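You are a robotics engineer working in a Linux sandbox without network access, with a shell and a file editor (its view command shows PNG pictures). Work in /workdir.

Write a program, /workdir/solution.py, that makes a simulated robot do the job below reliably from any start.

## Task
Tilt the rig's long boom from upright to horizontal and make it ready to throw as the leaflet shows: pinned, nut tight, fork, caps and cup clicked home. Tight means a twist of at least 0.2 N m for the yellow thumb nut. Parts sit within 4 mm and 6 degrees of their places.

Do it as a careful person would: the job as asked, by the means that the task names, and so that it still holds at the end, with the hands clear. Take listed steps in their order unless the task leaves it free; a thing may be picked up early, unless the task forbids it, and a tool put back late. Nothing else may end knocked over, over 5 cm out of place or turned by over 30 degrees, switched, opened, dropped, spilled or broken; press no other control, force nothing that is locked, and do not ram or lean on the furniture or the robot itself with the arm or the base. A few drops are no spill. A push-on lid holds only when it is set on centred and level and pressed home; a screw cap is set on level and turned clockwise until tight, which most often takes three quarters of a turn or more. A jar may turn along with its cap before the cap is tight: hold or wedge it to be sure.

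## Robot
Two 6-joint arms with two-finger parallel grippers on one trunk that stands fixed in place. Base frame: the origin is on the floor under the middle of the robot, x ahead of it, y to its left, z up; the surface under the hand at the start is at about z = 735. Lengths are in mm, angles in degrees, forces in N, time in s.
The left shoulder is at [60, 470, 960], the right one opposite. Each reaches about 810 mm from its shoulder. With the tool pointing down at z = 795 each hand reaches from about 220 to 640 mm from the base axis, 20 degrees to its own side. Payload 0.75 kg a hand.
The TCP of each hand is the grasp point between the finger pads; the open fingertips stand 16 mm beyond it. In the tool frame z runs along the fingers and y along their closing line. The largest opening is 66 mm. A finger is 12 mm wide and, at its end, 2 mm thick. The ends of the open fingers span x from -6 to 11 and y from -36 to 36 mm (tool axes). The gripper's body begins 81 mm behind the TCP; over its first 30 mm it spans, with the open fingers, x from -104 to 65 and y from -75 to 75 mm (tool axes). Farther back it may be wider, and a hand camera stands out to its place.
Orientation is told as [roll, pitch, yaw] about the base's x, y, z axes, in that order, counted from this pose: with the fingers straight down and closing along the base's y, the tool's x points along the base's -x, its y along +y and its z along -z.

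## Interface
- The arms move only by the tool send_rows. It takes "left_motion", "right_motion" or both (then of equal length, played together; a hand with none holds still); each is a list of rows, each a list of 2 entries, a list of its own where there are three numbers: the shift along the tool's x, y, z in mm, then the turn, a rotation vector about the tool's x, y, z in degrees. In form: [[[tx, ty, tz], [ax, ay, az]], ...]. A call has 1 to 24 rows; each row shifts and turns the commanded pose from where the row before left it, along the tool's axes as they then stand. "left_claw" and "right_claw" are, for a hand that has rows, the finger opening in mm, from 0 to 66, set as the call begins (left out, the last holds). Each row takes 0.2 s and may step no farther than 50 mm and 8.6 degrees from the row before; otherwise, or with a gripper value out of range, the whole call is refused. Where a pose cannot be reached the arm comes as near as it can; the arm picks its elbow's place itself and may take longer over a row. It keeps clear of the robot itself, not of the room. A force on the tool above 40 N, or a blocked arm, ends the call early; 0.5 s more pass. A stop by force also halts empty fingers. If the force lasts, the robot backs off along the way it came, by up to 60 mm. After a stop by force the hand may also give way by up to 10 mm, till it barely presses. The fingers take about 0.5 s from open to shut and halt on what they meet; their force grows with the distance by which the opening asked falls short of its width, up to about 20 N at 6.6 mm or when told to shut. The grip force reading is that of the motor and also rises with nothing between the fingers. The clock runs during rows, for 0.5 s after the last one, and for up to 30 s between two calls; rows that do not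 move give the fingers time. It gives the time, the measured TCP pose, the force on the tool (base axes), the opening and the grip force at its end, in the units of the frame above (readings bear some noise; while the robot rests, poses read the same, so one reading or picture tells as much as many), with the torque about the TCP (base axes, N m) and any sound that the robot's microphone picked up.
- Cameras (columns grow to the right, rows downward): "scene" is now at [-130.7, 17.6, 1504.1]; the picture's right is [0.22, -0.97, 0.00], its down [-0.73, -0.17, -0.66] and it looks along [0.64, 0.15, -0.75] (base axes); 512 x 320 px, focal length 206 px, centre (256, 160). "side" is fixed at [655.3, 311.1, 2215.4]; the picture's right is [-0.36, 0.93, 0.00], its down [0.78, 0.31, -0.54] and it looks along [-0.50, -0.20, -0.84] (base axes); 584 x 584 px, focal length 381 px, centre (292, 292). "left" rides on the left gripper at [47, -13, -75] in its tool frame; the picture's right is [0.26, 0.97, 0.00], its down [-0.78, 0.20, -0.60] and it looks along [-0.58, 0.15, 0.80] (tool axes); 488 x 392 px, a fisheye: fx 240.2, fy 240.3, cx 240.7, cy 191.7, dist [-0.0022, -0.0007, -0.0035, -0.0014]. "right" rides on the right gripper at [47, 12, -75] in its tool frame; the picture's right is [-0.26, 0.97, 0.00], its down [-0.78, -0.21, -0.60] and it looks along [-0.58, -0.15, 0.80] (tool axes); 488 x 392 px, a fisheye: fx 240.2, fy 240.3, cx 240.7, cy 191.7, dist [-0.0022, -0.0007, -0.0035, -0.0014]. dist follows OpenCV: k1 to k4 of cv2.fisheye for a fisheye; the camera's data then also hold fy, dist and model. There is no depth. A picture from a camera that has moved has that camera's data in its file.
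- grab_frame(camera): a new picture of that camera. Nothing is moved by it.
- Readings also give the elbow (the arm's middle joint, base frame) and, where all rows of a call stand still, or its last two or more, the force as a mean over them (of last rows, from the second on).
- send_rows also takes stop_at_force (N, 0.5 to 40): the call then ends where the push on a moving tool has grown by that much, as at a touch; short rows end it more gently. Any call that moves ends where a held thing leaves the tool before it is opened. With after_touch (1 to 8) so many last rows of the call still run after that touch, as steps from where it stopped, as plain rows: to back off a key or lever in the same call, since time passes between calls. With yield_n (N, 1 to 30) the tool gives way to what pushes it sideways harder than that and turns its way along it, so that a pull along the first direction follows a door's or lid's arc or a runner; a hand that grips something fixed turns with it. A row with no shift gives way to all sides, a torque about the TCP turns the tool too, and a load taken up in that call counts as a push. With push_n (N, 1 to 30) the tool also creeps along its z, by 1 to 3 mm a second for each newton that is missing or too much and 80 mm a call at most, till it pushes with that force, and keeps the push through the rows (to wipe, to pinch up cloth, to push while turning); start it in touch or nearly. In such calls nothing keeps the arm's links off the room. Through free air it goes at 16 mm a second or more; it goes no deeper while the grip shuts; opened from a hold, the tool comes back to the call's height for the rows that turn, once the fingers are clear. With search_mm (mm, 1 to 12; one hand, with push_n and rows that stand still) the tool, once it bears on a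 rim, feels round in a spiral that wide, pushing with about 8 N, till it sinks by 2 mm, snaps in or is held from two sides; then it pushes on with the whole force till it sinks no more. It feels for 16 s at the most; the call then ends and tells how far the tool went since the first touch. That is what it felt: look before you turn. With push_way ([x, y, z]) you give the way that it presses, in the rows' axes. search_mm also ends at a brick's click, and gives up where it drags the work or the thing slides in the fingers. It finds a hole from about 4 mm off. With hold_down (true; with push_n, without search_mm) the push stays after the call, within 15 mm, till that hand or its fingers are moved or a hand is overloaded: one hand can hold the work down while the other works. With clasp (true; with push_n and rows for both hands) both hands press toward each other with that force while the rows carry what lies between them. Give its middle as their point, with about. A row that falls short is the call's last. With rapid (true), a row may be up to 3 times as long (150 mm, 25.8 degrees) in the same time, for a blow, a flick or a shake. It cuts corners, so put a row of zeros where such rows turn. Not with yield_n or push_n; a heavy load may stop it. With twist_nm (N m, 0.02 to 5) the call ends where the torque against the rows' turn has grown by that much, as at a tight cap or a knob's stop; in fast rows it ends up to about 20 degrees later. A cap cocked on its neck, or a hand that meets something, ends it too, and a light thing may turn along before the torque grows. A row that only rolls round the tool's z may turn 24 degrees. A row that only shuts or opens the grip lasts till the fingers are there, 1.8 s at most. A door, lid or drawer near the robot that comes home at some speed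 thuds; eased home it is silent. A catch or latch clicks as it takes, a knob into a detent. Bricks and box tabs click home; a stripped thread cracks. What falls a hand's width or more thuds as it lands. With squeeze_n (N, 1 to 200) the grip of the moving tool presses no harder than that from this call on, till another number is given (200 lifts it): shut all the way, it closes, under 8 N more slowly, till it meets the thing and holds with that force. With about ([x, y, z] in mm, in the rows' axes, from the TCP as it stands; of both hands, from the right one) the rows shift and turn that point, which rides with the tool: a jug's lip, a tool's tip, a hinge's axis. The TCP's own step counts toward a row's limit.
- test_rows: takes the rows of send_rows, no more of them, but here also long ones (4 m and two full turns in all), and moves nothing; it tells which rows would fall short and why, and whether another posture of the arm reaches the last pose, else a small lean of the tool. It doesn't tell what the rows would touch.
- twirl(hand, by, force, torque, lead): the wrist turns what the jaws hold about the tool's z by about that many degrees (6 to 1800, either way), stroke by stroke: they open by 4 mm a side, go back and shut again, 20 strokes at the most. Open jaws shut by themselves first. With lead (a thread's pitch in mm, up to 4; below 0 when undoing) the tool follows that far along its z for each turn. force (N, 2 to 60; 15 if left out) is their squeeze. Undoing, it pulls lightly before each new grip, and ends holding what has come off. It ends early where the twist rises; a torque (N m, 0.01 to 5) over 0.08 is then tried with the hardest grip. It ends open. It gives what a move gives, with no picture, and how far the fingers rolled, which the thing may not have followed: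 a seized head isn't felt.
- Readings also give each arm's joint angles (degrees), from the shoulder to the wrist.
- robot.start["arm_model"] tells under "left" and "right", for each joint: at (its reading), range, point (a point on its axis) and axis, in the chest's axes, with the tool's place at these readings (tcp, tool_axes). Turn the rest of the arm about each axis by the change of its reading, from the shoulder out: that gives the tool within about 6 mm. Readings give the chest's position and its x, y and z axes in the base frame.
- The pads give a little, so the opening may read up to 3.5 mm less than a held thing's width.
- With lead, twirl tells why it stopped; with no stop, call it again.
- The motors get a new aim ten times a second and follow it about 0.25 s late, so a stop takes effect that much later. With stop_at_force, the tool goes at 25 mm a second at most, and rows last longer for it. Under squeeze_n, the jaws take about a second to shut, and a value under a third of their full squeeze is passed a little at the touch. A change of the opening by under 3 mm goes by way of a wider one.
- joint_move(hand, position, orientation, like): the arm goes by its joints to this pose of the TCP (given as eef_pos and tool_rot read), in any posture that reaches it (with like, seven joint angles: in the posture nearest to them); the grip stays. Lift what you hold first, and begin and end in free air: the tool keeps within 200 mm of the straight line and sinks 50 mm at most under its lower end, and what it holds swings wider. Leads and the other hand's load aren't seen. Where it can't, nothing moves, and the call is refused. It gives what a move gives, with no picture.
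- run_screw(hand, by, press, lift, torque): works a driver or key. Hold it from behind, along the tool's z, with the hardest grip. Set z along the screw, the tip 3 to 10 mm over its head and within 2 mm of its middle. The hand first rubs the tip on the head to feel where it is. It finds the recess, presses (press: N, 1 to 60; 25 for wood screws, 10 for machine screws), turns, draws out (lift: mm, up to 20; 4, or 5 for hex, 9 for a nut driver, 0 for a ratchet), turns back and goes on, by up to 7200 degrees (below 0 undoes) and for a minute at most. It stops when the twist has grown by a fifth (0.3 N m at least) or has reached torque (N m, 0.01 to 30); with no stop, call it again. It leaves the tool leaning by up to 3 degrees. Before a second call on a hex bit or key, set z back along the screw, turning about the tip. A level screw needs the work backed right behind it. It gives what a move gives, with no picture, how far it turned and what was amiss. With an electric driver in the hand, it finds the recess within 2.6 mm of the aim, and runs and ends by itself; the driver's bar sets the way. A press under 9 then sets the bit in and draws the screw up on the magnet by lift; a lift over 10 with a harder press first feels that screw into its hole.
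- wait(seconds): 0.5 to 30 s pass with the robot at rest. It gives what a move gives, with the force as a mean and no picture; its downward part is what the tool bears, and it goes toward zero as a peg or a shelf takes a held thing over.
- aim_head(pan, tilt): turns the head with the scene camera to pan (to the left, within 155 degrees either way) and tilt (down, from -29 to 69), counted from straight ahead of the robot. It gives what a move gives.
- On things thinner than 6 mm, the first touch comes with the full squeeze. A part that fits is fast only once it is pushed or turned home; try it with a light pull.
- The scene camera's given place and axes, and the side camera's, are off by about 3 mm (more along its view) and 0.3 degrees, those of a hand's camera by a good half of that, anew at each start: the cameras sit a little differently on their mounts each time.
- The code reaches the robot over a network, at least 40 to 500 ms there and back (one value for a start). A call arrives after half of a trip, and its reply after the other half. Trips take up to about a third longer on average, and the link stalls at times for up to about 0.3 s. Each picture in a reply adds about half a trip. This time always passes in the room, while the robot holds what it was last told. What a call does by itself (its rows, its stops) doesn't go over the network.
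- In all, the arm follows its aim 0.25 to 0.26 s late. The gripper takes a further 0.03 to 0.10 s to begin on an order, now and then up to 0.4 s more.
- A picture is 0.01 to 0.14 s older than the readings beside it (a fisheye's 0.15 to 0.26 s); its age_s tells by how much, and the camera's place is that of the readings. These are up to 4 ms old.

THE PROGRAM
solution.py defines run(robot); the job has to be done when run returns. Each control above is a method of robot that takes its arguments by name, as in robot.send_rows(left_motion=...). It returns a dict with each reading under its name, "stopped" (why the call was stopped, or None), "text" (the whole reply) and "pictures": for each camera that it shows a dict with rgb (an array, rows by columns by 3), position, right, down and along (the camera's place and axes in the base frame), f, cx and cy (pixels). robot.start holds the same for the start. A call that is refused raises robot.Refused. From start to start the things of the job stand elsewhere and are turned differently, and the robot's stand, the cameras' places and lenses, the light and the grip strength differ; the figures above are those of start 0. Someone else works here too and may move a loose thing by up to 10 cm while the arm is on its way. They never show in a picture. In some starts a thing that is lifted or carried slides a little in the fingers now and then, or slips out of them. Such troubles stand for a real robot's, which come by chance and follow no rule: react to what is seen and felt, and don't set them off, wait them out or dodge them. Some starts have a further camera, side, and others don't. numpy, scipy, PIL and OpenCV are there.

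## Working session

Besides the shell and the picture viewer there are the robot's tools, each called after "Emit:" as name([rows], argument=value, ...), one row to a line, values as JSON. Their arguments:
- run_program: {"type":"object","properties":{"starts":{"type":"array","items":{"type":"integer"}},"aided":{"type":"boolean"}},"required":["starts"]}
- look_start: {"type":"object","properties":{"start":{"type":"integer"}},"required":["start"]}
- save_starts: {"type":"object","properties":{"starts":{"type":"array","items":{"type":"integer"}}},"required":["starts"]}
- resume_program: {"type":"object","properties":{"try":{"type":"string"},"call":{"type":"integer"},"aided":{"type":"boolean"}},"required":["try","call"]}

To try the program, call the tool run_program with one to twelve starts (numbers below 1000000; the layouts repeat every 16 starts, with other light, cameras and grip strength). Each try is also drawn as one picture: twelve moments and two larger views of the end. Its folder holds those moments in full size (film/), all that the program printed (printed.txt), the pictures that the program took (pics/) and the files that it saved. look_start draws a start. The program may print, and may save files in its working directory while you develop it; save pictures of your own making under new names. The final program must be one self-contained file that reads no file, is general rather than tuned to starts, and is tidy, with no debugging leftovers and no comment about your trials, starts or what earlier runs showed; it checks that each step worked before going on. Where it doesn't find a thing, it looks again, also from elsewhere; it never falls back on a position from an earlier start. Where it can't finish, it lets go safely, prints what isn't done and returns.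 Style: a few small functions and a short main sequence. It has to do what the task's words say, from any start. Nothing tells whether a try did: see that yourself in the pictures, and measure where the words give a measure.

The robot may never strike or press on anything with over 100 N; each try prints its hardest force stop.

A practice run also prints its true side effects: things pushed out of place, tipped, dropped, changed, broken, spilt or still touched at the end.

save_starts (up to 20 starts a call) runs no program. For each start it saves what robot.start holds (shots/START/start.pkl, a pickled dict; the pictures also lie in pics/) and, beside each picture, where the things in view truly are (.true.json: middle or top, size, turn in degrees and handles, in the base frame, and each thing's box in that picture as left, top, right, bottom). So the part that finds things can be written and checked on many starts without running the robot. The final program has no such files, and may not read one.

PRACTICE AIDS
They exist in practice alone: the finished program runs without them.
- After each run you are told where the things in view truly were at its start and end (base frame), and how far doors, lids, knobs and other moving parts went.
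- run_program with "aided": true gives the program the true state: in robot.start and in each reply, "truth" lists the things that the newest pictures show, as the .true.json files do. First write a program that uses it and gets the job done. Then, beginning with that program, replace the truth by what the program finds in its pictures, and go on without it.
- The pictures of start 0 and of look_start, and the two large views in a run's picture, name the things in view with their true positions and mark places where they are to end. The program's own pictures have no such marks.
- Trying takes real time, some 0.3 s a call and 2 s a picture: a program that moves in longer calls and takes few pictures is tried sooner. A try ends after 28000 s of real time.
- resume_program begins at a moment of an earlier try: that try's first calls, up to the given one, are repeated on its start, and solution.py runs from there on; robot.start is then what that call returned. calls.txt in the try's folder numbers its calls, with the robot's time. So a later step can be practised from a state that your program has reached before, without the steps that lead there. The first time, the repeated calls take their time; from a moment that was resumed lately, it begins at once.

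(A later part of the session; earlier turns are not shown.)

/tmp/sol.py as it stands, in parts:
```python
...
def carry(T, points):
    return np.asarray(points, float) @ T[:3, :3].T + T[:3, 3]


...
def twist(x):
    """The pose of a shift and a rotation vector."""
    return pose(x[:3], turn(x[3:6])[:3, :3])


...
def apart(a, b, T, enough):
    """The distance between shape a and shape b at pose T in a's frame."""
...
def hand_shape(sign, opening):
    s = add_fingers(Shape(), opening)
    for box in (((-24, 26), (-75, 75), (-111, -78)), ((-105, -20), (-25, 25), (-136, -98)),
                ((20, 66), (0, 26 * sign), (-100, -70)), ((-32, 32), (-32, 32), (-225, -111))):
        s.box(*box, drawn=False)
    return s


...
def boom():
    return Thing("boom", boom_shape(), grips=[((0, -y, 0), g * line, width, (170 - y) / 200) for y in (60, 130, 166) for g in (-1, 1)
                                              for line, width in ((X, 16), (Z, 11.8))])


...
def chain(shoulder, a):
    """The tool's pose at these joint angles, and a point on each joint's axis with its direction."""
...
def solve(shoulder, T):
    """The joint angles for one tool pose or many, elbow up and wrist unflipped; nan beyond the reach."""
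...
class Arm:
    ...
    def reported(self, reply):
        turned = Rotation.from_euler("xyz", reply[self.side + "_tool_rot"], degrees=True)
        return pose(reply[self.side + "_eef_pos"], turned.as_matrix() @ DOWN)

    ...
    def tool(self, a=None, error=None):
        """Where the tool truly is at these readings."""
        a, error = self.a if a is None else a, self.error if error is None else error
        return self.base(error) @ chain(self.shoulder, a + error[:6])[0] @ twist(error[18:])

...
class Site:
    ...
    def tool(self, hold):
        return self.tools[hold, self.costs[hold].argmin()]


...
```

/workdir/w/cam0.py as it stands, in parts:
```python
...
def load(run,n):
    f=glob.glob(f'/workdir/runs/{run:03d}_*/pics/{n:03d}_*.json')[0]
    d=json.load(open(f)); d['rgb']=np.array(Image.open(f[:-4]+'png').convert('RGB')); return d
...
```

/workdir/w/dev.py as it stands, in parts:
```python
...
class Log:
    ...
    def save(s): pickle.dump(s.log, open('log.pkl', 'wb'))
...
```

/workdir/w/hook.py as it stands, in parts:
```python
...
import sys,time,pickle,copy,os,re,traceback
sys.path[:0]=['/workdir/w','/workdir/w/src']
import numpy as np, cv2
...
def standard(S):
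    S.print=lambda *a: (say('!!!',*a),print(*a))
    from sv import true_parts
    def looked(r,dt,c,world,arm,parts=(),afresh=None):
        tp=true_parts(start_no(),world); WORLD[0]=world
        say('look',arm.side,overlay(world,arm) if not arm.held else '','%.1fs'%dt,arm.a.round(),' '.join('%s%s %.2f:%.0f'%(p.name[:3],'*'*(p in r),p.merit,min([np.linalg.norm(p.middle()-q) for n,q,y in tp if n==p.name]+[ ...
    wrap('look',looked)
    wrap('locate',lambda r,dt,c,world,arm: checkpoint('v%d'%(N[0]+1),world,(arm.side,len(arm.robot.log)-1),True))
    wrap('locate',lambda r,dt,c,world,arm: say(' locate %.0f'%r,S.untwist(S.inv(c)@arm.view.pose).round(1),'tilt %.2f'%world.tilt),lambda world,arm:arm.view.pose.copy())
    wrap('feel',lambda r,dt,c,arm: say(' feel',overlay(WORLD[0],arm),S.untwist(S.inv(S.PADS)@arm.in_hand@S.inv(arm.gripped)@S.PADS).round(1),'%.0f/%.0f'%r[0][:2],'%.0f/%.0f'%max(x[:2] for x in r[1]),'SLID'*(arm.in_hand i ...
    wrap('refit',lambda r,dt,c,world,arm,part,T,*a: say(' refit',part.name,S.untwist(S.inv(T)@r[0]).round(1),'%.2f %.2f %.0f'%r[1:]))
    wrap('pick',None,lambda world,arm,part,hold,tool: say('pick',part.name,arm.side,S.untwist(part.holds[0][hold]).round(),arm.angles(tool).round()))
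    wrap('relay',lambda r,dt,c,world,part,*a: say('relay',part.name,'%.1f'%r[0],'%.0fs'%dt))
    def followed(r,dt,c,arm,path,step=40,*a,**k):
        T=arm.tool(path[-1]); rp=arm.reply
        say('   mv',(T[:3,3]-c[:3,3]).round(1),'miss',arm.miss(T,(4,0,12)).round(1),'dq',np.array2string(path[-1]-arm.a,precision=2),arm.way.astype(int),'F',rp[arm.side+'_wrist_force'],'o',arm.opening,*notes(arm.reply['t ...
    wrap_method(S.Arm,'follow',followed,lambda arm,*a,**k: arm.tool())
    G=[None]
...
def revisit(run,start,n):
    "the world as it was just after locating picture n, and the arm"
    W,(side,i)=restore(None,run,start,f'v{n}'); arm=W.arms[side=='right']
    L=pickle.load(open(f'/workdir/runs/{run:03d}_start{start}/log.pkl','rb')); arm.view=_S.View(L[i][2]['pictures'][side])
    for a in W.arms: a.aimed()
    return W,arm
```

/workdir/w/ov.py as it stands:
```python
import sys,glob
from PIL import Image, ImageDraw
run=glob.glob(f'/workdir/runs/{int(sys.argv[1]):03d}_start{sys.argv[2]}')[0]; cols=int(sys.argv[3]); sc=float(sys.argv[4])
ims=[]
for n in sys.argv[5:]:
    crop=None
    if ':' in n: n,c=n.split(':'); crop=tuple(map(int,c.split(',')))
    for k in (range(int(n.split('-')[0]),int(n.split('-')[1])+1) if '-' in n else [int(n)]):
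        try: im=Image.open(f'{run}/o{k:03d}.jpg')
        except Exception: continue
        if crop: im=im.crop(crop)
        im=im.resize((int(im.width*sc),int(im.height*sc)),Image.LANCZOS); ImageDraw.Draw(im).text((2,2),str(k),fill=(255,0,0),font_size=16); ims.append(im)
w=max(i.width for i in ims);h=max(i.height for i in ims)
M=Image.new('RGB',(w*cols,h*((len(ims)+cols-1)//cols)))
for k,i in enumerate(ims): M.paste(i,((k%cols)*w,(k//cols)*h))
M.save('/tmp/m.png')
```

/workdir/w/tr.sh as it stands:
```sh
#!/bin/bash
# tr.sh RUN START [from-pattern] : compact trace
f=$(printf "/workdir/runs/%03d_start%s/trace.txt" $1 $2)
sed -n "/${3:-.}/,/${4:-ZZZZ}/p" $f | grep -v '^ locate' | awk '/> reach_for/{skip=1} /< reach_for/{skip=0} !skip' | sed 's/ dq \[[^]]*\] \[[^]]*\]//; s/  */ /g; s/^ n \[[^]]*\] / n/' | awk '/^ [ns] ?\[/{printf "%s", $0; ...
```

```bash
cd /workdir/w; W=330 ./tr.sh 28 20 '##### mount pin' | head -150
```

```text
##### mount pin
 mv [-109.9 -187.1 -83.8] miss [-0. -0.6 2.1] F [-4.4, 15.3, 1.0] o 65.9
look left 56 3.7s [-75. 55. 48. 36. 62. -79.] pin* 0.89:0 ext* 0.86:1 cap* 0.57:2 cap 0.72:26 cup 0.91:0 dis 0.67:1 dis 0.46:1 dis 0.41:1 nut 0.51:75 bal* 0.41:4
pick pin right [-12. 0. -5. 0. 45. 0.] [ 57. 60. 64. -35. 88. -44.]
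< reach_for None 29s
 mv [-0. -0. 30.] miss [-2.1 -1.9 -2.1] F [5.9, 10.7, -6.4] o 16.9
 mv [-39.8 174.9 70.3] miss [-1.5 2.4 1.7] F [-3.8, -11.1, 1.5] o 16.9
look right 3.4s [ 72. 45. 73. -53. 59. -84.] 
 feel 59 [ 0.1 0.1 0. 0.1 -0.2 0.2] 20/1063 21/1068 
 mv [-3.6 2.3 1.5] miss [-0.3 -1. -3. ] F [2.9, 8.4, -2.7] o 16.9
 mv [11.7 -0.9 -3. ] miss [0.5 2.4 2.6] F [-4.1, -9.4, 1.7] o 16.9
look right 3.8s [ 71. 46. 72. -53. 59. -85.] 
 feel 60 [ 0.1 0. 0.1 0.1 -0.1 0.4] 19/1072 20/1075 
 mv [-11.6 1.8 2.4] miss [ 0.3 -1.5 -1.2] F [3.5, 11.4, -4.2] o 16.9
 mv [12.3 -1.4 -1.2] miss [-0.4 1.6 0.4] F [-4.2, -11.6, 2.2] o 16.9
look right 3.3s [ 71. 46. 71. -53. 59. -86.] 
 feel 61 [ 0.1 0. 0.1 0.2 -0.2 0.4] 18/1079 19/1084 
 glide 41.5 [49.4 1.6 0.3] rot [0.1 0. 0. ]
 n[46.2 -0.5 1. ] 1 n[44.4 0.2 0.6] 1 n[42.2 0.5 0.2] 2 n[40.4 0.1 -0.7] 1 n[40.4 -0.2 0.2] 3 n[39.3 -0.6 0.6] 2 n[38.4 -0.3 0.5] 2 n[38.3 -0.3 0.6] 2 n[38.2 -0.4 0.7] 3 n[38.2 -0.6 0.9] 3 n[38.1 -0.7 0.9] 3 n[32.2 0.2 0.3] 2
 glide -> True
 glide 0.8 [32.2 0.2 0. ] rot [0.1 0.4 0.1]
 n[31.5 -0.6 0.5] 2 n[31.5 -0.8 0.8] 3 n[31.4 -1.4 1.3] 3 n[31. -2.5 2.7] 5
 glide -> False
< lead_in False 25s
 mv [-25. -0.1 -0. ] miss [ 0.2 -0.7 0.2] F [4.7, 12.0, -4.1] o 17.0
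look right 5.1s [ 71. 46. 71. -51. 58. -86.] 
 feel 62 [ 0. 0.1 -0.3 -1.3 1.9 1.7] 21/1114 22/1115 
 mv [-4.4 -1.7 8.5] miss [ 1.4 -0.5 -0.3] F [3.7, 12.5, -2.8] o 17.0
 mv [13.4 -0.5 -0.3] miss [ 0.4 -1.2 -0.7] F [-4.7, -10.0, 2.3] o 17.0
look right 4.0s [ 70. 45. 72. -50. 57. -90.] 
 feel 63 [-0. -0. -0.3 -1.3 2. 1.8] 23/1088 23/1090 
 glide 41.5 [50.2 -1.1 -0.4] rot [ 0. -0. 0.]
 n[47.1 -0.1 -0.5] 2 n[44. 0.1 0.1] 2 n[42.5 0.2 0.1] 3 n[40.9 0.8 1.2] 3 n[41. 0.5 2.9] 1 n[40.3 -1. 0.1] 1 n[38.8 0.2 0.4] 1 n[38.1 0.5 0.6] 0 n[38.1 0.4 0.7] 1 n[36.2 1.4 0.3] 0 n[36.1 1.4 0.3] 0 n[34.7 0.6 1.3] 3
 glide -> True
 glide 0.8 [34.7 0.2 0. ] rot [ 0. 0.2 -0.2]
 n[31.5 0.3 -0.7] 3 n[31.3 -0.1 0.6] 5 n[31.2 -0.6 1.4] 5 n[30.5 -1.6 4.9] 5 n[30.3 -2.5 6.7] 4
 glide -> False
< lead_in False 25s
 mv [-25.7 -0.1 0. ] miss [ 1.3 -0.1 0.5] F [4.5, 12.1, -3.7] o 17.6
look right 3.5s [ 71. 46. 72. -49. 57. -89.] 
 feel 64 [-0.5 0. -1.4 -1.5 9.5 1.6] 15/504 17/547 
 mv [-2.6 -1.9 11.6] miss [-0. 0.5 -0.4] F [-1.1, -2.0, -4.9] o 17.3
 mv [11.9 0.5 -0.4] miss [-0.3 0.3 -0.3] F [-5.5, -10.9, 1.6] o 17.3
look right 3.6s [ 68. 45. 68. -39. 58. -99.] 
 feel 65 [-0.9 0.1 -0.8 -1.2 10.1 1.2] 18/870 21/891 
 glide 41.5 [49.4 -0.8 -0.3] rot [-0.2 -0.4 0.3]
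 n[46. -0.3 -0.5] 2 n[44.3 -0.2 0.2] 2 n[42.7 0.1 0.7] 3 n[40.6 0.9 1. ] 2 n[40.1 -0.1 2.1] 1 n[39.8 0.6 1.5] -0 n[38.5 0.9 1.2] -0 n[38.5 0.2 0. ] 0 n[38.5 0.1 0. ] 1 n[38.2 -0.1 0.2] 1 n[36.9 0. 0.6] 1
 glide -> True
 glide 0.8 [36.9 0.2 0. ] rot [-0.7 -0.2 0.3]
 n[34.2 0.6 0.5] 2 n[31.2 0.4 0.8] 3 n[31.1 -0.5 1.1] 3 n[31.1 -0.6 1.3] 4 n[30.4 -1.5 3.5] 4 n[29.4 -2.1 7.3] 2
 glide -> False
< lead_in False 27s
 mv [-26.6 -0.1 -0. ] miss [ 0.8 -2.1 0. ] F [5.8, 12.1, -2.5] o 17.2
look right 3.6s [ 68. 45. 69. -37. 57. -99.] 
 feel 66 [-2.6 -0.1 0. -1.3 21.4 1.7] 5/32 12/164 SLID
 mv [-1.5 -2. 15.2] miss [-1.3 0.8 0.5] F [-5.3, -12.4, -0.4] o 17.1
 mv [10.7 0.8 0.6] miss [ 0.9 -0.2 0. ] F [-6.0, -13.2, -0.3] o 17.1
look right 3.5s [ 64. 46. 60. -24. 64. -113.] 
 feel 67 [-2.7 -0.2 0.2 -1.2 21.3 1.6] 7/180 16/362 SLID
 glide 41.5 [50.9 0.8 -0.2] rot [-0.2 0.1 -0. ]
 n[47.7 0.2 1.2] -1 n[44.9 0.3 1. ] 0 n[43.2 0.4 0.5] 0 n[41.3 1.1 0.2] -0 n[40.7 -0.1 -0.6] -0 n[40.5 -0.3 -0.8] -1 n[40. 0.7 0.2] 3 n[39.6 0.8 0.5] 2 n[39. 0.4 1.5] 4 n[38.9 0.4 1.6] 0 n[38.8 0.3 1.4] 1 n[38.8 0.5 0.7] -0 n[38.7 0.4 0.9] 0 n[38.7 0.3 1. ] 1 n[38.5 0.2 1.4] 3 n[38.5 0.2 1.5] 1 n[38.4 0.2 1.5] 4 n[38.3 0.2 1.6] 
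 glide -> False
< lead_in False 27s
 mv [-17.6 -0. 0. ] miss [ 0.8 -0.6 -0.6] F [7.0, 14.1, -1.0] o 17.0
look right 3.2s [ 65. 47. 60. -23. 65. -112.] 
 feel 68 [-2.7 -0.2 0.3 -1. 21.7 1.3] 6/162 17/321 SLID
 mv [-3.7 0.4 8.7] miss [ 1.4 -1.4 -0.2] F [6.5, 13.7, -1.7] o 17.0
 mv [13.4 -1.3 -0.2] miss [0.1 0.3 0.4] F [-6.3, -12.6, -0.6] o 17.0
look right 3.6s [ 64. 47. 59. -23. 65. -113.] 
 feel 69 [-2.8 -0.2 0.3 -0.9 21.4 1.1] 6/151 16/333 SLID
 glide 41.5 [50.1 0.2 1.7] rot [0.1 0.3 0.2]
 n[48.2 0.1 1.1] -1 n[45.4 0.1 1.7] -0 n[45.5 0.9 1.3] -1 n[42.4 0.5 -1.3] 0 n[42.3 0.5 -0.7] 0 n[42.3 0.2 0.8] -0 n[41.6 -0.1 0.2] -0 n[40.5 0.6 0.3] 2 n[39.4 1.1 0.9] 1 n[38.3 -0.7 2.3] -0 n[38.5 -0.3 2. ] -1 n[38.6 -0.1 1.8] -2 n[39.7 -0.2 0.1] -3 n[39.1 -0.3 0.9] 1 n[39. -0.2 1. ] -2 n[38.8 -0.2 1.1] -3 n[38.8 -0.2 1.2] -3 n
 glide -> True
 glide 0.8 [33.8 0.2 0. ] rot [0.3 1.4 0.7]
 n[31.7 0.5 0.2] -2 n[27.8 0. 0.5] -2 n[23.7 0. 0.9] -3 n[20.9 -0. 1.1] -4 n[16.6 -0.4 1.7] -5 n[14.6 -0.7 1.6] -5 n[13.6 -0.6 2.1] -5 n[13.4 -0.6 2.2] -5 n[13.4 -0.6 2.2] -3 n[13. -1.1 2.8] -2
 glide -> False
< lead_in False 45s
 mv [-43. -0.2 0. ] miss [-0.4 0.1 -1.8] F [7.4, 14.2, -0.9] o 17.0
look right 3.4s [ 64. 48. 58. -20. 68. -115.] 
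 feel 70 [-3.1 -0.3 0.4 -1. 22. 1.4] 9/344 20/516 SLID
 mv [-5.7 2. 4.5] miss [-0.2 -0.4 -0.1] F [6.6, 14.9, -1.4] o 17.0
 mv [11.8 -0.3 -0. ] miss [ 0.6 -0.6 1.3] F [-6.9, -13.9, -0.6] o 17.0
look right 3.9s [ 64. 47. 60. -23. 64. -113.] 
 feel 71 [-3. -0.2 0.3 -0.8 22.1 1.1] 7/136 16/307 SLID
 glide 41.5 [50.5 -1.2 0.2] rot [-0.5 -0.2 0.2]
 n[47.5 0.7 0.8] 2 n[45.8 1.7 0.8] 1 n[42.9 0.4 0.3] -0 n[41.3 -0.1 -0.3] 0 n[39.5 -0.2 0. ] -1 n[38.1 0.8 0. ] 0 n[36.9 0.2 0.4] 0
 glide -> True
 glide 0.8 [36.9 0.2 0. ] rot [-0.2 -0.2 0.5]
 n[33.3 0.2 0. ] 0 n[29. -0.4 0. ] -0 n[25.3 0. 0.4] 0 n[20.8 0.2 0.6] -0 n[17.3 0.3 0.8] -0 n[14. 0.1 -0. ] -0 n[12.5 -0. 0.3] -0 n[10.8 -0.3 -0. ] -0 n[ 9.4 -0.4 0.3] 2 n[ 2.6 -0.1 1.1] -0 n[ 1.2 -0. 1.2] -2
 glide -> True
< lead_in True 28s
 relax [0.3 0.2 0.1] [3.8, 6.5, -0.8] o 17.1
 mv [-17.2 -0.7 41.6] miss [0.3 1.6 2.8] F [5.0, 7.7, -3.6] o 29.2
look right 72 3.0s [ 61. 49. 48. -21. 73. -120.] 
 refit pin [-1.1 -0.6 -0.6 -1.4 0.6 0.2] 0.41 0.78 3
== end True t 782 call 433 tilt 0.3
##### mount extension
pick extension right [ 0. -52. 18. -119. -119. -16.] [ 60. 47. 78. -3. 70. -11.]
< reach_for None 22s
 mv [-0. 0. 30.] miss [-0.6 -0.5 -0.6] F [-1.1, -0.2, -6.0] o 17.1
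 mv [169.2 9.1 114.9] miss [ -1.7 -0.2 -11.4] F [5.5, 2.1, 15.6] o 17.1
look right 6.4s [ 41. 38. 63. 11. 69. 125.] 
 feel 75 [-1.3 -0.2 0.4 -1. 1.4 -0.4] 72/3903 72/3894 
 mv [-1.6 0.8 -8.2] miss [-2.2 -0.8 -9.1] F [-10.0, -10.2, 3.2] o 17.1
 mv [ -2. -0.6 -21. ] miss [ -3.8 -2.3 -19.9] F [0.8, -1.8, 20.7] o 17.1
look right 4.2s [ 41. 40. 60. 11. 71. 125.] 
 feel 76 [-1.4 -0.2 0.1 -0.1 5.5 -0.7] 68/4021 68/4022 
 mv [-3.9 -1.3 -7.3] miss [-3.8 -2.8 -8.3] F [-6.1, -6.5, 11.2] o 17.1
 mv [ -3.6 -2.7 -20.2] miss [-3.7 2.1 -0.7] F [3.2, -0.4, 17.6] o 17.1
look right 4.7s [ 42. 43. 57. 6. 74. 129.] 
 feel 77 [ 0.9 -0.6 20.3 0.5 23.5 -1.6] -8/1660 -5/1814 SLID
 TROUBLE the right arm does not reach
!!! Mishap: the right arm does not reach.
== end False t 833 call 459 tilt 0.4
##### mount extension
 mv [-153.1 2.4 -83.9] miss [ 2.4 4.6 12.2] F [2.6, 3.2, 4.6] o 17.1
look right 4.4s [ 56. 34. 95. 7. 48. -51.] 
 feel 78 [ 0.9 -0. 0.8 1. -0.3 -1. ] -7/1298 -7/1575 
 mv [ 1.6 12.3 -17.8] miss [ 3.7 5.4 10.8] F [-5.2, -10.3, 2.3] o 17.1
 mv [ 3.6 5. -2.9] miss [1.6 2.1 4. ] F [-4.9, -9.4, 3.4] o 17.1
 glide -2 [ 1.6 2.1 -4. ] rot [ 0.4 -0.7 0.4]
 n[ 0.4 0.4 -0.8] 4 n[-0.2 -0.3 0.1] 6 n[-0.4 -0.6 0.1] 7
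 glide -> False
 relax [-0. 0.1 0.1] [0.4, 0.4, -1.3] o 17.1
 mv [-0.9 12.4 43.2] miss [0.1 1. 0.2] F [-0.1, -2.3, -4.1] o 29.1
look right 79 4.2s [ 63. 48. 67. -9. 79. -37.] ext* 1.00:24
< set_down None 51s
< put_aside None 52s
pick extension right [ 0. -52. 18. -119. -119. -16.] [ 62. 50. 72. -10. 71. -36.]
< reach_for None 18s
 mv [-0. -0. 30.] miss [ 0.3 1.5 -0.4] F [-0.5, -2.6, -4.9] o 17.2
 mv [149.2 -12.5 115.6] miss [ -2.5 -1.7 -10.6] F [3.6, 1.1, 17.0] o 17.2
look right 5.1s [ 41. 38. 63. 11. 68. 124.] 
 feel 82 [-0.7 -0.2 0.2 -0.5 1.3 -0.5] 67/3903 67/3902 
 mv [-2.3 -1.1 -7.6] miss [-2.3 -2.1 -8.5] F [-9.3, -7.6, 6.5] o 17.2
 mv [ -2.2 -2. -20.4] miss [ -3.2 -2.3 -14.6] F [6.0, 2.4, 17.5] o 17.3
look right 4.2s [ 41. 40. 62. 11. 69. 125.] 
 feel 83 [-0.9 -0.2 -1.9 -1.2 21.8 -0.3] -1/3991 58/4488 SLID
 mv [-2.9 2. -2.3] miss [-10.4 8.7 10.5] F [15.5, 7.2, 7.8] o 17.1
 mv [-10.2 8.5 -1.6] miss [-10.2 8.8 -3.3] F [21.3, 10.3, -0.6] o 17.1
look right 9.4s [ 46. 61. 22. -6. 103. 133.] 
 feel 84 [-1.1 -0.1 -2.3 -0.9 24.5 0.1] -9/3103 45/3620 SLID
 TROUBLE the right arm does not reach
!!! Mishap: the right arm does not reach.
== end False t 916 call 500 tilt 0.5
##### mount extension
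 STOP right send_rows [ 51. 50. 24. -5. 82. 104.] [-8.8, -11.4, -5.5] [0.14, -0.12, 0.04] stopped in row 14 (right hand): the arm was blocked (hand on something outside); the commanded pose is now the measured one
 TROUBLE the right arm stopped: stopped in row 14 (right hand): the arm was blocked (hand on something outside); the commanded pose is now the measured one
!!! Mishap: the right arm stopped: stopped in row 14 (right hand): the arm was blocked (hand on something outside); the commanded pose is now the measured one.
== end False t 922 call 501 tilt 0.5
```

View /workdir/runs/028_start20/film.png

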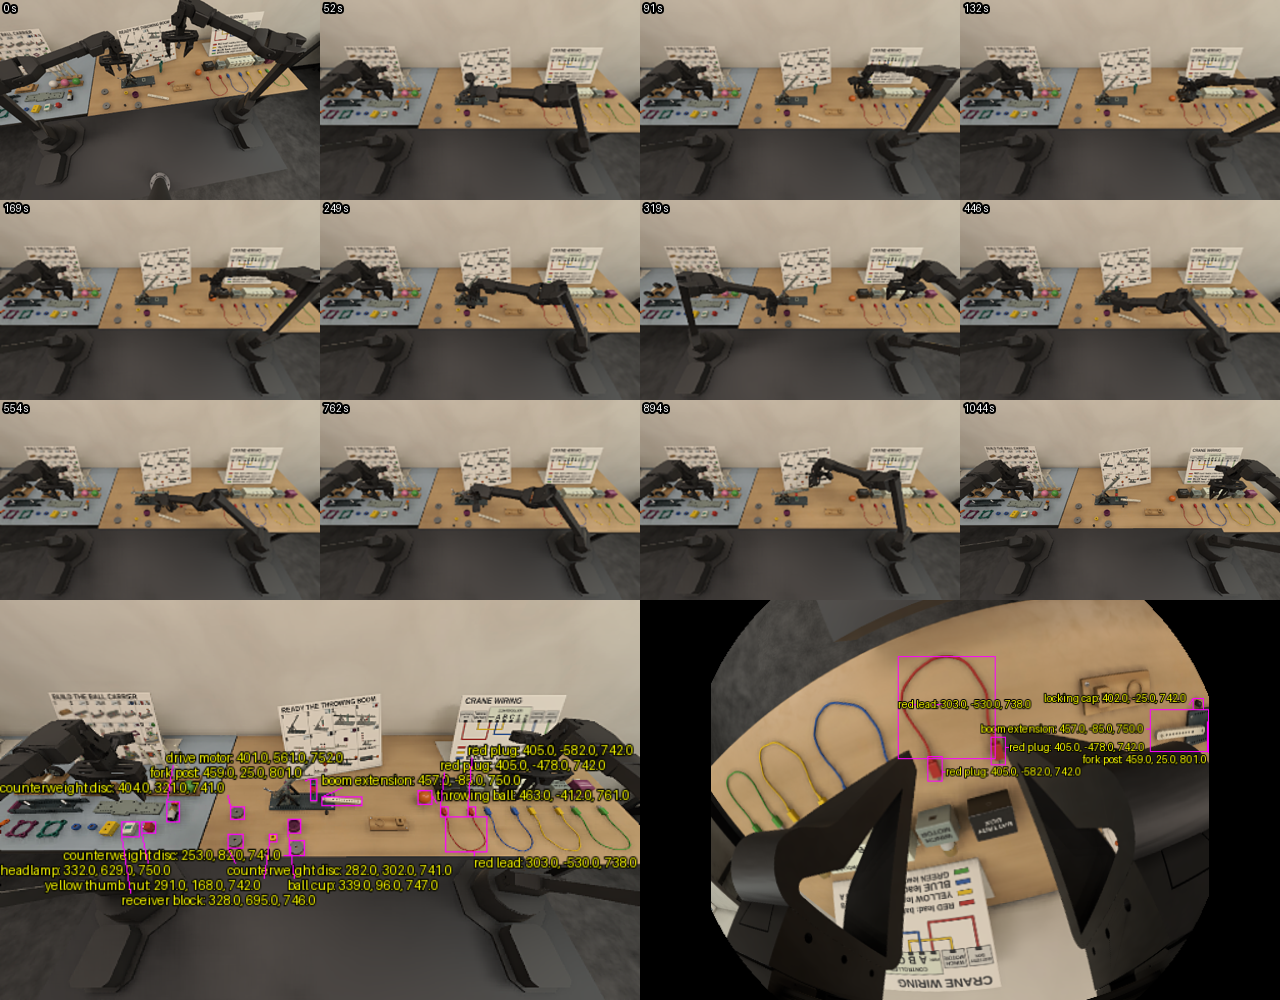

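```bash
cd /workdir/w; W=330 ./tr.sh 28 20 '##### lower_boom' '##### mount pin'; python ov.py 28 20 3 0.5 53-59 72 75
```

```text
##### lower_boom
< reach_for None 30s
 mv [ 0.1 -28.5 -25.2] miss [ 0.3 -0.9 -1.5] F [-7.8, 6.7, 2.7] o 15.8
 mv [ 0.4 -22.6 -33. ] miss [ 0.1 -0.9 -2.2] F [-8.1, 5.3, 1.3] o 15.8
 mv [ 0.2 -14.5 -37.9] miss [ 0.1 -0.4 -2.8] F [-5.7, 4.3, 1.7] o 15.8
 mv [ 0.1 -5.1 -40.6] miss [ 0.1 0.5 -1.1] F [-9.5, 10.2, -0.2] o 15.8
 glide 0 [ 0.1 0.5 -4.2] rot [-0. -0.1 -0.2]
 n[-0. 0.7 -3.8] 6 n[-0. 0.7 -3.8] 6 n[-0. 0.7 -3.7] 7 n[ 0.2 0.7 -3.7] 8
 glide -> False
 relax [0.1 0.2 0.3] [2.6, -1.8, 1.2] o 15.8
 mv [-0.2 22.4 39. ] miss [ 1.7 0.5 -2.7] F [10.2, -11.0, -2.1] o 33.8
 mv [-24.2 81.7 59.6] miss [ 1.9 -0.8 -0.1] F [7.9, -10.1, 0.6] o 65.9
look left 55 3.3s [-53. 27. 80. 21. 56. -46.] pin* 0.45:0 ext 0.86:1 cap 0.36:2 cap 0.72:26 cup 0.91:0 dis 0.67:1 dis 0.46:1 dis 0.41:1 nut 0.51:75 bal 0.57:3
== end True t 531 call 240 tilt -0.1
##### mount pin
```

View /tmp/m.png

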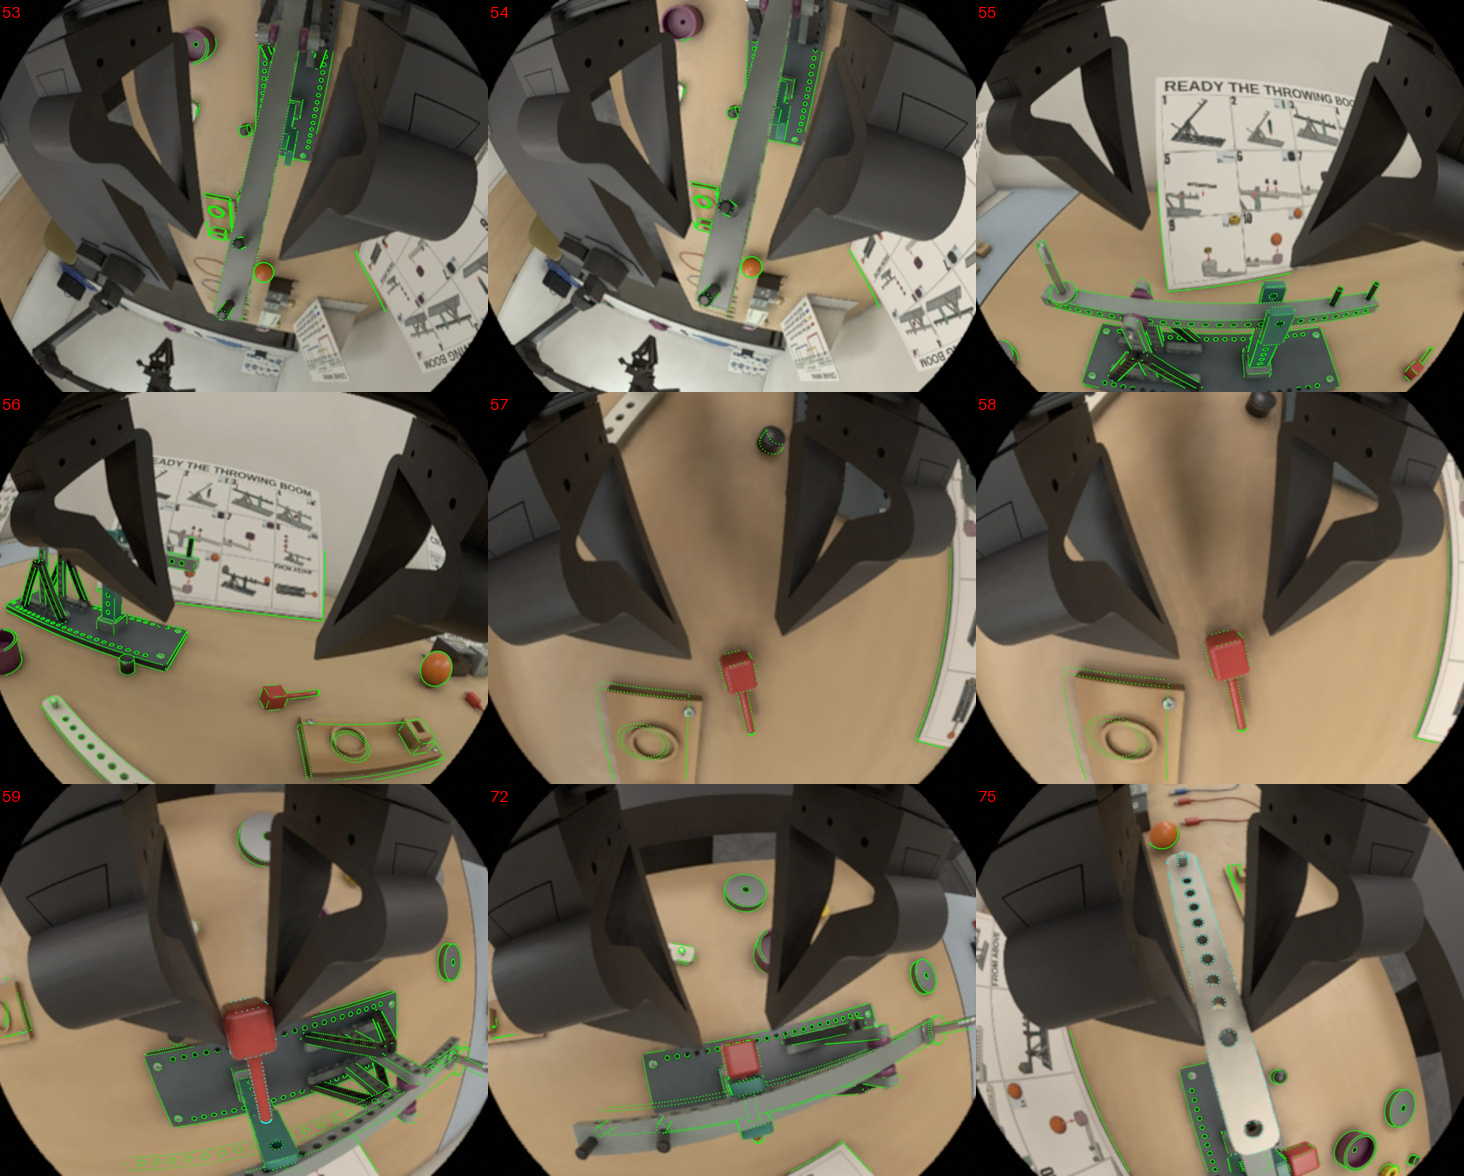

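```bash
cd /workdir/w; sed -n 305,345p ../runs/028_start20/trace.txt | cut -c1-220; sed -n 238,262p ../runs/028_start20/calls.txt | cut -c1-160; ls ../runs/028_start20/film; cat dev.py | head -50
```

```text
   mv [-24.2  81.7  59.6] miss [ 1.9 -0.8 -0.1] dq [-0.01  0.28 -0.32  0.43 -0.08 -0.27] [-1 -1  1  1 -1  1] F [7.9, -10.1, 0.6] o 65.9
 locate 403 [-0.4 -0.3 -0.8 -0.   0.   0.1] tilt -0.10
look left 55 3.3s [-53.  27.  80.  21.  56. -46.] pin* 0.45:0 ext 0.86:1 cap 0.36:2 cap 0.72:26 cup 0.91:0 dis 0.67:1 dis 0.46:1 dis 0.41:1 nut 0.51:75 bal 0.57:3
== end True t 531 call 240 tilt -0.1
##### mount pin
   mv [-109.9 -187.1  -83.8] miss [-0.  -0.6  2.1] dq [-0.06 -0.03 -0.29  0.08  0.25  0.04] [-1  1 -1  1  1 -1] F [-4.4, 15.3, 1.0] o 65.9
 locate 245 [ 0.3 -0.1  0.2 -0.1 -0.   0. ] tilt -0.01
look left 56 3.7s [-75.  55.  48.  36.  62. -79.] pin* 0.89:0 ext* 0.86:1 cap* 0.57:2 cap 0.72:26 cup 0.91:0 dis 0.67:1 dis 0.46:1 dis 0.41:1 nut 0.51:75 bal* 0.41:4
pick pin right [-12.   0.  -5.   0.  45.   0.] [ 57.  60.  64. -35.  88. -44.]
> reach_for
   mv [-54.2 620.  158.8] miss [-2.   2.4 -0.1] dq [ 0.54 -0.42  0.32  0.19 -0.03  0.41] [ 1 -1  1 -1  1  1] F [6.1, 0.0, 1.3] o 65.9
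   mv [ 113.8  385.1 -226.3] miss [1.5 2.  1.1] dq [-0.02  0.12 -0.63 -0.03  0.07 -0.57] [-1  1  1  1 -1  1] F [1.8, 3.5, 2.2] o 38.3
 locate 0 [0. 0. 0. 0. 0. 0.] tilt -0.01
look right 57 3.1s [ 60.  61.  55. -33.  97. -46.] pin* 0.94:2 ext 0.86:1
   mv [  7.  -17.4 -18.1] miss [ 1.4 -0.1 -2.1] dq [-0.17  0.43 -0.48  0.02 -0.01 -0.6 ] [-1 -1  1 -1 -1  1] F [6.2, 10.7, -4.5] o 38.3
 locate 0 [0. 0. 0. 0. 0. 0.] tilt -0.01
look right 58 3.4s [ 59.  60.  61. -34.  92. -45.] pin* 0.88:2 ext 0.86:1
   mv [  5.   -9.7 -12.2] miss [1.4 0.5 0.5] dq [-0.06  0.32 -0.66 -0.16  0.42 -0.19] [-1  1  1 -1 -1  1] F [-0.3, 0.4, 1.7] o 38.3
  glide 0 [ 3.3 -4.9 -5.2] rot [-0.   0.2  0. ]
    n [ 1.9 -1.8 -1.9] [ 2.  -2.  -1.7] 3
    n [ 1.4 -1.2 -0.9] [ 0.4 -0.2 -1. ] 4
    n [ 0.5 -0.7 -1.3] [-0.5 -0.  -0.1] 3
  glide -> True
< reach_for None 29s
> grip
< grip None 2s
   mv [-0. -0. 30.] miss [-2.1 -1.9 -2.1] dq [-0.01  0.09  0.36  0.27  0.09 -0.  ] [-1 -1  1 -1  1 -1] F [5.9, 10.7, -6.4] o 16.9
   mv [-39.8 174.9  70.3] miss [-1.5  2.4  1.7] dq [ 0.13 -0.09 -0.33  0.44 -0.04 -0.14] [-1  1 -1 -1 -1 -1] F [-3.8, -11.1, 1.5] o 16.9
> line_up
 locate 314 [ 0.1  0.2 -0.1  0.   0.1  0. ] tilt -0.02
look right  3.4s [ 72.  45.  73. -53.  59. -84.] 
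 feel 59 [ 0.1  0.1  0.   0.1 -0.2  0.2] 20/1063 21/1068 
   mv [-3.6  2.3  1.5] miss [-0.3 -1.  -3. ] dq [-0.03  0.16  0.22  0.04 -0.15 -0.11] [ 1 -1 -1  1  1  1] F [2.9, 8.4, -2.7] o 16.9
   mv [11.7 -0.9 -3. ] miss [0.5 2.4 2.6] dq [-0.04 -0.09 -0.39  0.2  -0.18 -0.57] [-1  1 -1  1 -1 -1] F [-4.1, -9.4, 1.7] o 16.9
 locate 0 [0. 0. 0. 0. 0. 0.] tilt -0.02
look right  3.8s [ 71.  46.  72. -53.  59. -85.] 
 feel 60 [ 0.1  0.   0.1  0.1 -0.1  0.4] 19/1072 20/1075 
   mv [-11.6   1.8   2.4] miss [ 0.3 -1.5 -1.2] dq [-0.08  0.01  0.19  0.05  0.04  0.19] [ 1 -1  1  1  1  1] F [3.5, 11.4, -4.2] o 16.9
   mv [12.3 -1.4 -1.2] miss [-0.4  1.6  0.4] dq [ 0.06  0.09 -0.29  0.1  -0.04 -0.14] [-1  1 -1  1 -1 -1] F [-4.2, -11.6, 2.2] o 16.9
 locate 0 [0. 0. 0. 0. 0. 0.] tilt -0.02
look right  3.3s [ 71.  46.  71. -53.  59. -86.] 
238 530.2 s send_rows
239 531.3 s wait
240 531.4 s grab_frame
241 538.4 s send_rows
242 539.5 s wait
243 539.7 s grab_frame
244 546.9 s send_rows
245 548.3 s send_rows
246 554.2 s send_rows
247 555.0 s send_rows
248 556.1 s wait
249 556.3 s grab_frame
250 558.7 s send_rows
251 559.9 s wait
252 560.0 s grab_frame
253 562.2 s send_rows
254 563.2 s send_rows
255 564.3 s send_rows
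256 565.3 s send_rows
257 567.1 s send_rows
258 569.2 s send_rows
259 575.4 s send_rows
260 576.2 s send_rows
261 577.3 s wait
262 577.5 s grab_frame
00_0s.png
01_52s.png
02_91s.png
03_132s.png
04_169s.png
05_249s.png
06_319s.png
07_446s.png
08_554s.png
09_762s.png
10_894s.png
11_1044s.png
import numpy as np, cv2, os, sys, time, pickle
from scipy.spatial.transform import Rotation as Rot
np.set_printoptions(precision=1, suppress=True, linewidth=160)
R0 = np.diag([-1., 1., -1.])
def rpy(r, p, y): return Rot.from_euler('xyz', [r, p, y], degrees=True).as_matrix() @ R0
def torpy(R): return Rot.from_matrix(R @ R0.T).as_euler('xyz', degrees=True)
def rv(v): return Rot.from_rotvec(v, degrees=True).as_matrix()
def aim(az, tilt, spin=0):
    "tool leaning by tilt toward azimuth az, spun about its own z"
    return rpy(0, -tilt, az) @ rv([0, 0, spin])
class Log:
    def __init__(s, robot):
        s.robot = robot; s.start = robot.start; s.log = [('start', {}, robot.start)]; s.last = robot.start
        s.Refused = robot.Refused
    def __getattr__(s, n):
        f = getattr(s.robot, n)
        def g(**k):
            t=time.time(); r = f(**k); r['wall']=time.time()-t
            if 't' in r: s.last = r
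            else: r['state'] = {a: b for a, b in s.last.items() if a != 'pictures'}
            s.log.append((n, k, r)); return r
        return g
    def save(s): pickle.dump(s.log, open('log.pkl', 'wb'))
class Hand:
    def __init__(s, robot, side):
        s.robot, s.side = robot, side
        s.take(robot.start); s.cp, s.cR = s.p.copy(), s.R.copy()
    def take(s, r):
        s.r = r
        s.p = np.array(r[s.side + '_eef_pos']); s.R = rpy(*r[s.side + '_tool_rot'])
    def rows(s, p, R, step=40, ang=7.5):
        d = np.array(p, float) - s.cp
        rv = Rot.from_matrix(s.cR.T @ R).as_rotvec(degrees=True)
        n = int(max(1, np.ceil(np.linalg.norm(d) / step), np.ceil(np.linalg.norm(rv) / ang)))
        dR = Rot.from_rotvec(rv / n, degrees=True).as_matrix()
        out = []; C = s.cR
        for i in range(n):
            out.append([(C.T @ d / n).tolist(), (rv / n).tolist()]); C = C @ dR
        return out
    def go(s, p, R=None, claw=None, step=40, still=0, **kw):
        R = s.cR if R is None else R
        rows = s.rows(p, R, step) + [[[0,0,0],[0,0,0]]]*still
        for i in range(0, len(rows), 24):
            a = {s.side + '_motion': rows[i:i + 24]}
            if claw is not None: a[s.side + '_claw'] = claw
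            r = s.robot.send_rows(**a, **kw)
        s.cp, s.cR = np.array(p, float), R
        s.take(r)
        extra=[l for l in r['text'].split('\n') if not l.startswith(('t:','left_','right_','chest','head','left joints','right joints'))]
        print(s.side, 'go', s.cp, torpy(R), '->', s.p-s.cp, Rot.from_matrix(s.R@R.T).as_rotvec(degrees=True), 'F', r[s.side + '_wrist_force'], 'o', r[s.side+'_opening'], r['stopped'], 't', r['t'], 'w%.1f'%r.get('wall',0), extra)
```

```bash
cd /workdir/w; cat > /tmp/x.py <<'E'
import sys; sys.path[:0]=['/workdir/w','/workdir/w/src']
import hook, pickle, numpy as np
import h_work as S
np.set_printoptions(precision=1,suppress=True,linewidth=160)
L=pickle.load(open('/workdir/runs/028_start20/log.pkl','rb'))
W,arm=hook.revisit(28,20,58)
for i in list(range(244,248))+list(range(258,261)):
    n,k,r=L[i]
    side='left' if 'left_motion' in k else 'right'
    arm=W.arms[side=='right']
    prev=[x[2] for x in L[:i] if side+'_eef_pos' in x[2]][-1]
    T=arm.reported(prev); print(i,n,side,len(k[side+'_motion']), r['t'], prev[side+'_opening'])
    out=[]
    for row in k[side+'_motion']:
        T=T@S.twist(np.r_[row[0],row[1]])
        a=S.solve(arm.shoulder,T)
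        hand=S.hand_shape(arm.sign,round(prev[side+'_opening']))
        TT=arm.tool(a)
        j=S.chain(arm.shoulder,a)[1]; fore=np.linspace(j[2],j[3],10)
        out.append('%.0f/%.0f'%(S.apart(hand,W.boom.shape,S.inv(TT)@W.boom.pose,100), W.boom.shape.gap(S.carry(S.inv(W.boom.pose),fore)).min()))
        if i>=258: print('   ',TT[:3,3],a,out[-1], 'x',TT[:3,0],'y',TT[:3,1])
    print(' '.join(out))
print(W.boom.pose)
E
python - < /tmp/x.py; python - <<'E'
from PIL import Image
a=Image.open('/workdir/runs/028_start20/film/08_554s.png'); b=Image.open('/workdir/runs/028_start20/film/09_762s.png'); print(a.size)
w,h=a.size
c=(int(w*.3),int(h*.3),int(w*.75),int(h*.7))
M=Image.new('RGB',(1400,390))
M.paste(a.crop(c).resize((700,390),Image.LANCZOS),(0,0));M.paste(b.crop(c).resize((700,390),Image.LANCZOS),(700,0));M.save('/tmp/m.png')
E
```

```text
244 send_rows left 24 546.9 65.9
91/243 75/222 67/204 58/207 50/217 45/223 46/213 54/214 58/223 68/232 56/241 51/249 53/257 56/265 58/272 61/285 85/297 93/306 100/314 100/321 100/325 100/328 100/329 100/328
245 send_rows left 4 548.3 65.9
100/327 100/353 100/353 100/353
246 send_rows right 24 554.2 29.4
100/404 100/404 100/403 100/388 100/375 100/356 100/349 100/343 100/336 100/326 100/316 100/304 100/290 100/275 85/259 81/241 66/223 61/203 49/183 37/150 21/122 16/113 10/110 10/110
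247 send_rows right 1 555.0 38.3
10/110
258 send_rows right 7 569.2 16.9
    [ 402.5 -145.8  769.4] [ 57.1  57.8  63.8 -34.9  88.8 -44.3] -2/96 x [ 0.2 -0.7  0.7] y [-0.9 -0.3 -0. ]
    [ 402.3 -146.1  779.4] [ 57.1  56.5  64.3 -34.9  89.4 -44.7] -2/96 x [ 0.2 -0.7  0.7] y [-0.9 -0.3 -0. ]
    [ 402.2 -146.3  784.4] [ 57.1  55.9  64.5 -34.9  89.8 -44.9] -2/96 x [ 0.2 -0.7  0.7] y [-0.9 -0.3 -0. ]
    [ 402.1 -146.5  789.3] [ 57.1  55.2  64.7 -34.9  90.1 -45.2] -0/96 x [ 0.2 -0.7  0.7] y [-0.9 -0.3 -0. ]
    [ 401.8 -146.9  799.3] [ 57.1  54.   65.  -34.9  90.9 -45.7] 2/101 x [ 0.2 -0.7  0.7] y [-0.9 -0.3 -0. ]
    [ 401.8 -146.9  799.3] [ 57.1  54.   65.  -34.9  90.9 -45.7] 2/101 x [ 0.2 -0.7  0.7] y [-0.9 -0.3 -0. ]
    [ 401.8 -146.9  799.3] [ 57.1  54.   65.  -34.9  90.9 -45.7] 2/101 x [ 0.2 -0.7  0.7] y [-0.9 -0.3 -0. ]
-2/96 -2/96 -2/96 -0/96 2/101 2/101 2/101
259 send_rows right 24 575.4 16.9
    [ 400.6 -144.1  784. ] [ 57.5  56.3  63.9 -35.3  90.4 -45.8] -0/99 x [ 0.2 -0.7  0.7] y [-0.9 -0.3 -0. ]
    [ 401.7 -143.   806.2] [ 57.5  54.1  63.7 -35.4  92.4 -47.2] 5/104 x [ 0.2 -0.7  0.7] y [-0.9 -0.3 -0. ]
    [ 402.2 -142.6  828.2] [ 57.5  51.9  63.4 -35.5  94.4 -48.6] 12/110 x [ 0.2 -0.7  0.7] y [-0.9 -0.3 -0. ]
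    [ 402.  -142.9  850.2] [ 57.5  49.8  63.2 -35.6  96.4 -50. ] 29/132 x [ 0.2 -0.7  0.7] y [-0.9 -0.3 -0. ]
    [ 401.2 -144.   872.1] [ 57.6  47.6  63.  -35.8  98.4 -51.4] 41/154 x [ 0.2 -0.7  0.7] y [-0.9 -0.3 -0. ]
    [ 399.8 -145.7  893.8] [ 57.6  45.4  62.7 -35.9 100.4 -52.8] 51/176 x [ 0.2 -0.7  0.7] y [-0.9 -0.3 -0. ]
    [ 397.5 -137.3  889.6] [ 58.8  45.   64.2 -36.9  97.7 -54.9] 49/172 x [ 0.3 -0.7  0.7] y [-0.9 -0.4 -0. ]
    [ 396.  -126.7  888.2] [ 60.   44.6  65.  -37.8  95.2 -57. ] 47/172 x [ 0.3 -0.6  0.7] y [-0.9 -0.5 -0. ]
    [ 394.  -115.8  887. ] [ 61.3  44.3  65.8 -38.8  92.7 -59.2] 44/171 x [ 0.4 -0.6  0.7] y [-0.8 -0.6 -0. ]
    [ 391.5 -104.6  886. ] [ 62.5  43.9  66.5 -39.8  90.2 -61.3] 43/171 x [ 0.4 -0.6  0.7] y [-0.8 -0.6 -0. ]
    [388.4 -93.1 885.3] [ 63.7  43.5  67.3 -40.8  87.7 -63.4] 42/171 x [ 0.5 -0.5  0.7] y [-0.7 -0.7 -0. ]
    [384.8 -81.5 884.7] [ 65.   43.1  68.1 -41.8  85.2 -65.5] 45/175 x [ 0.5 -0.5  0.7] y [-0.7 -0.7 -0. ]
    [380.5 -69.6 884.4] [ 66.2  42.7  68.9 -42.8  82.7 -67.6] 49/186 x [ 0.6 -0.5  0.7] y [-0.6 -0.8 -0. ]
    [375.6 -57.6 884.2] [ 67.4  42.3  69.7 -43.7  80.2 -69.8] 49/189 x [ 0.6 -0.4  0.7] y [-0.5 -0.8 -0. ]
    [370.  -45.4 884.2] [ 68.7  41.9  70.5 -44.7  77.7 -71.9] 58/200 x [ 0.6 -0.4  0.7] y [-0.5 -0.9 -0. ]
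    [363.8 -33.2 884.4] [ 69.9  41.5  71.3 -45.7  75.2 -74. ] 58/211 x [ 0.7 -0.3  0.7] y [-0.4 -0.9 -0. ]
    [356.8 -21.  884.7] [ 71.1  41.2  72.1 -46.7  72.6 -76.1] 67/223 x [ 0.7 -0.2  0.7] y [-0.3 -0.9 -0. ]
    [349.   -8.7 885.1] [ 72.4  40.8  72.8 -47.7  70.1 -78.2] 76/234 x [ 0.7 -0.2  0.7] y [-0.2 -1.  -0. ]
    [340.5   3.4 885.7] [ 73.6  40.4  73.6 -48.6  67.6 -80.3] 84/245 x [ 0.7 -0.1  0.7] y [-0.2 -1.  -0. ]
    [331.2  15.5 886.4] [ 74.9  40.   74.4 -49.6  65.1 -82.5] 91/256 x [ 0.7 -0.1  0.7] y [-0.1 -1.  -0. ]
    [321.2  27.4 887.2] [ 76.1  39.6  75.2 -50.6  62.6 -84.6] 97/267 x [0.7 0.  0.7] y [ 0. -1. -0.]
    [341.4  25.8 849.4] [ 73.9  44.7  73.2 -51.5  60.5 -84.5] 70/246 x [0.7 0.  0.7] y [ 0. -1.  0.]
    [358.8  24.9 831.3] [ 72.   47.3  72.  -52.4  58.4 -84.5] 60/229 x [0.7 0.  0.7] y [ 0. -1.  0.]
    [358.8  24.9 831.3] [ 72.   47.3  72.  -52.4  58.4 -84.5] 60/229 x [0.7 0.  0.7] y [ 0. -1.  0.]
-0/99 5/104 12/110 29/132 41/154 51/176 49/172 47/172 44/171 43/171 42/171 45/175 49/186 49/189 58/200 58/211 67/223 76/234 84/245 91/256 97/267 70/246 60/229 60/229
260 send_rows right 1 576.2 16.9
    [360.8  22.5 848.8] [ 72.   45.2  72.9 -53.1  59.  -84.3] 55/229 x [0.7 0.  0.7] y [ 0. -1.  0.]
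55/229
[[  1.   -0.    0.  457.4]
 [  0.    1.   -0.  125.6]
 [  0.    0.    1.  835. ]
 [  0.    0.    0.    1. ]]
(640, 400)
```

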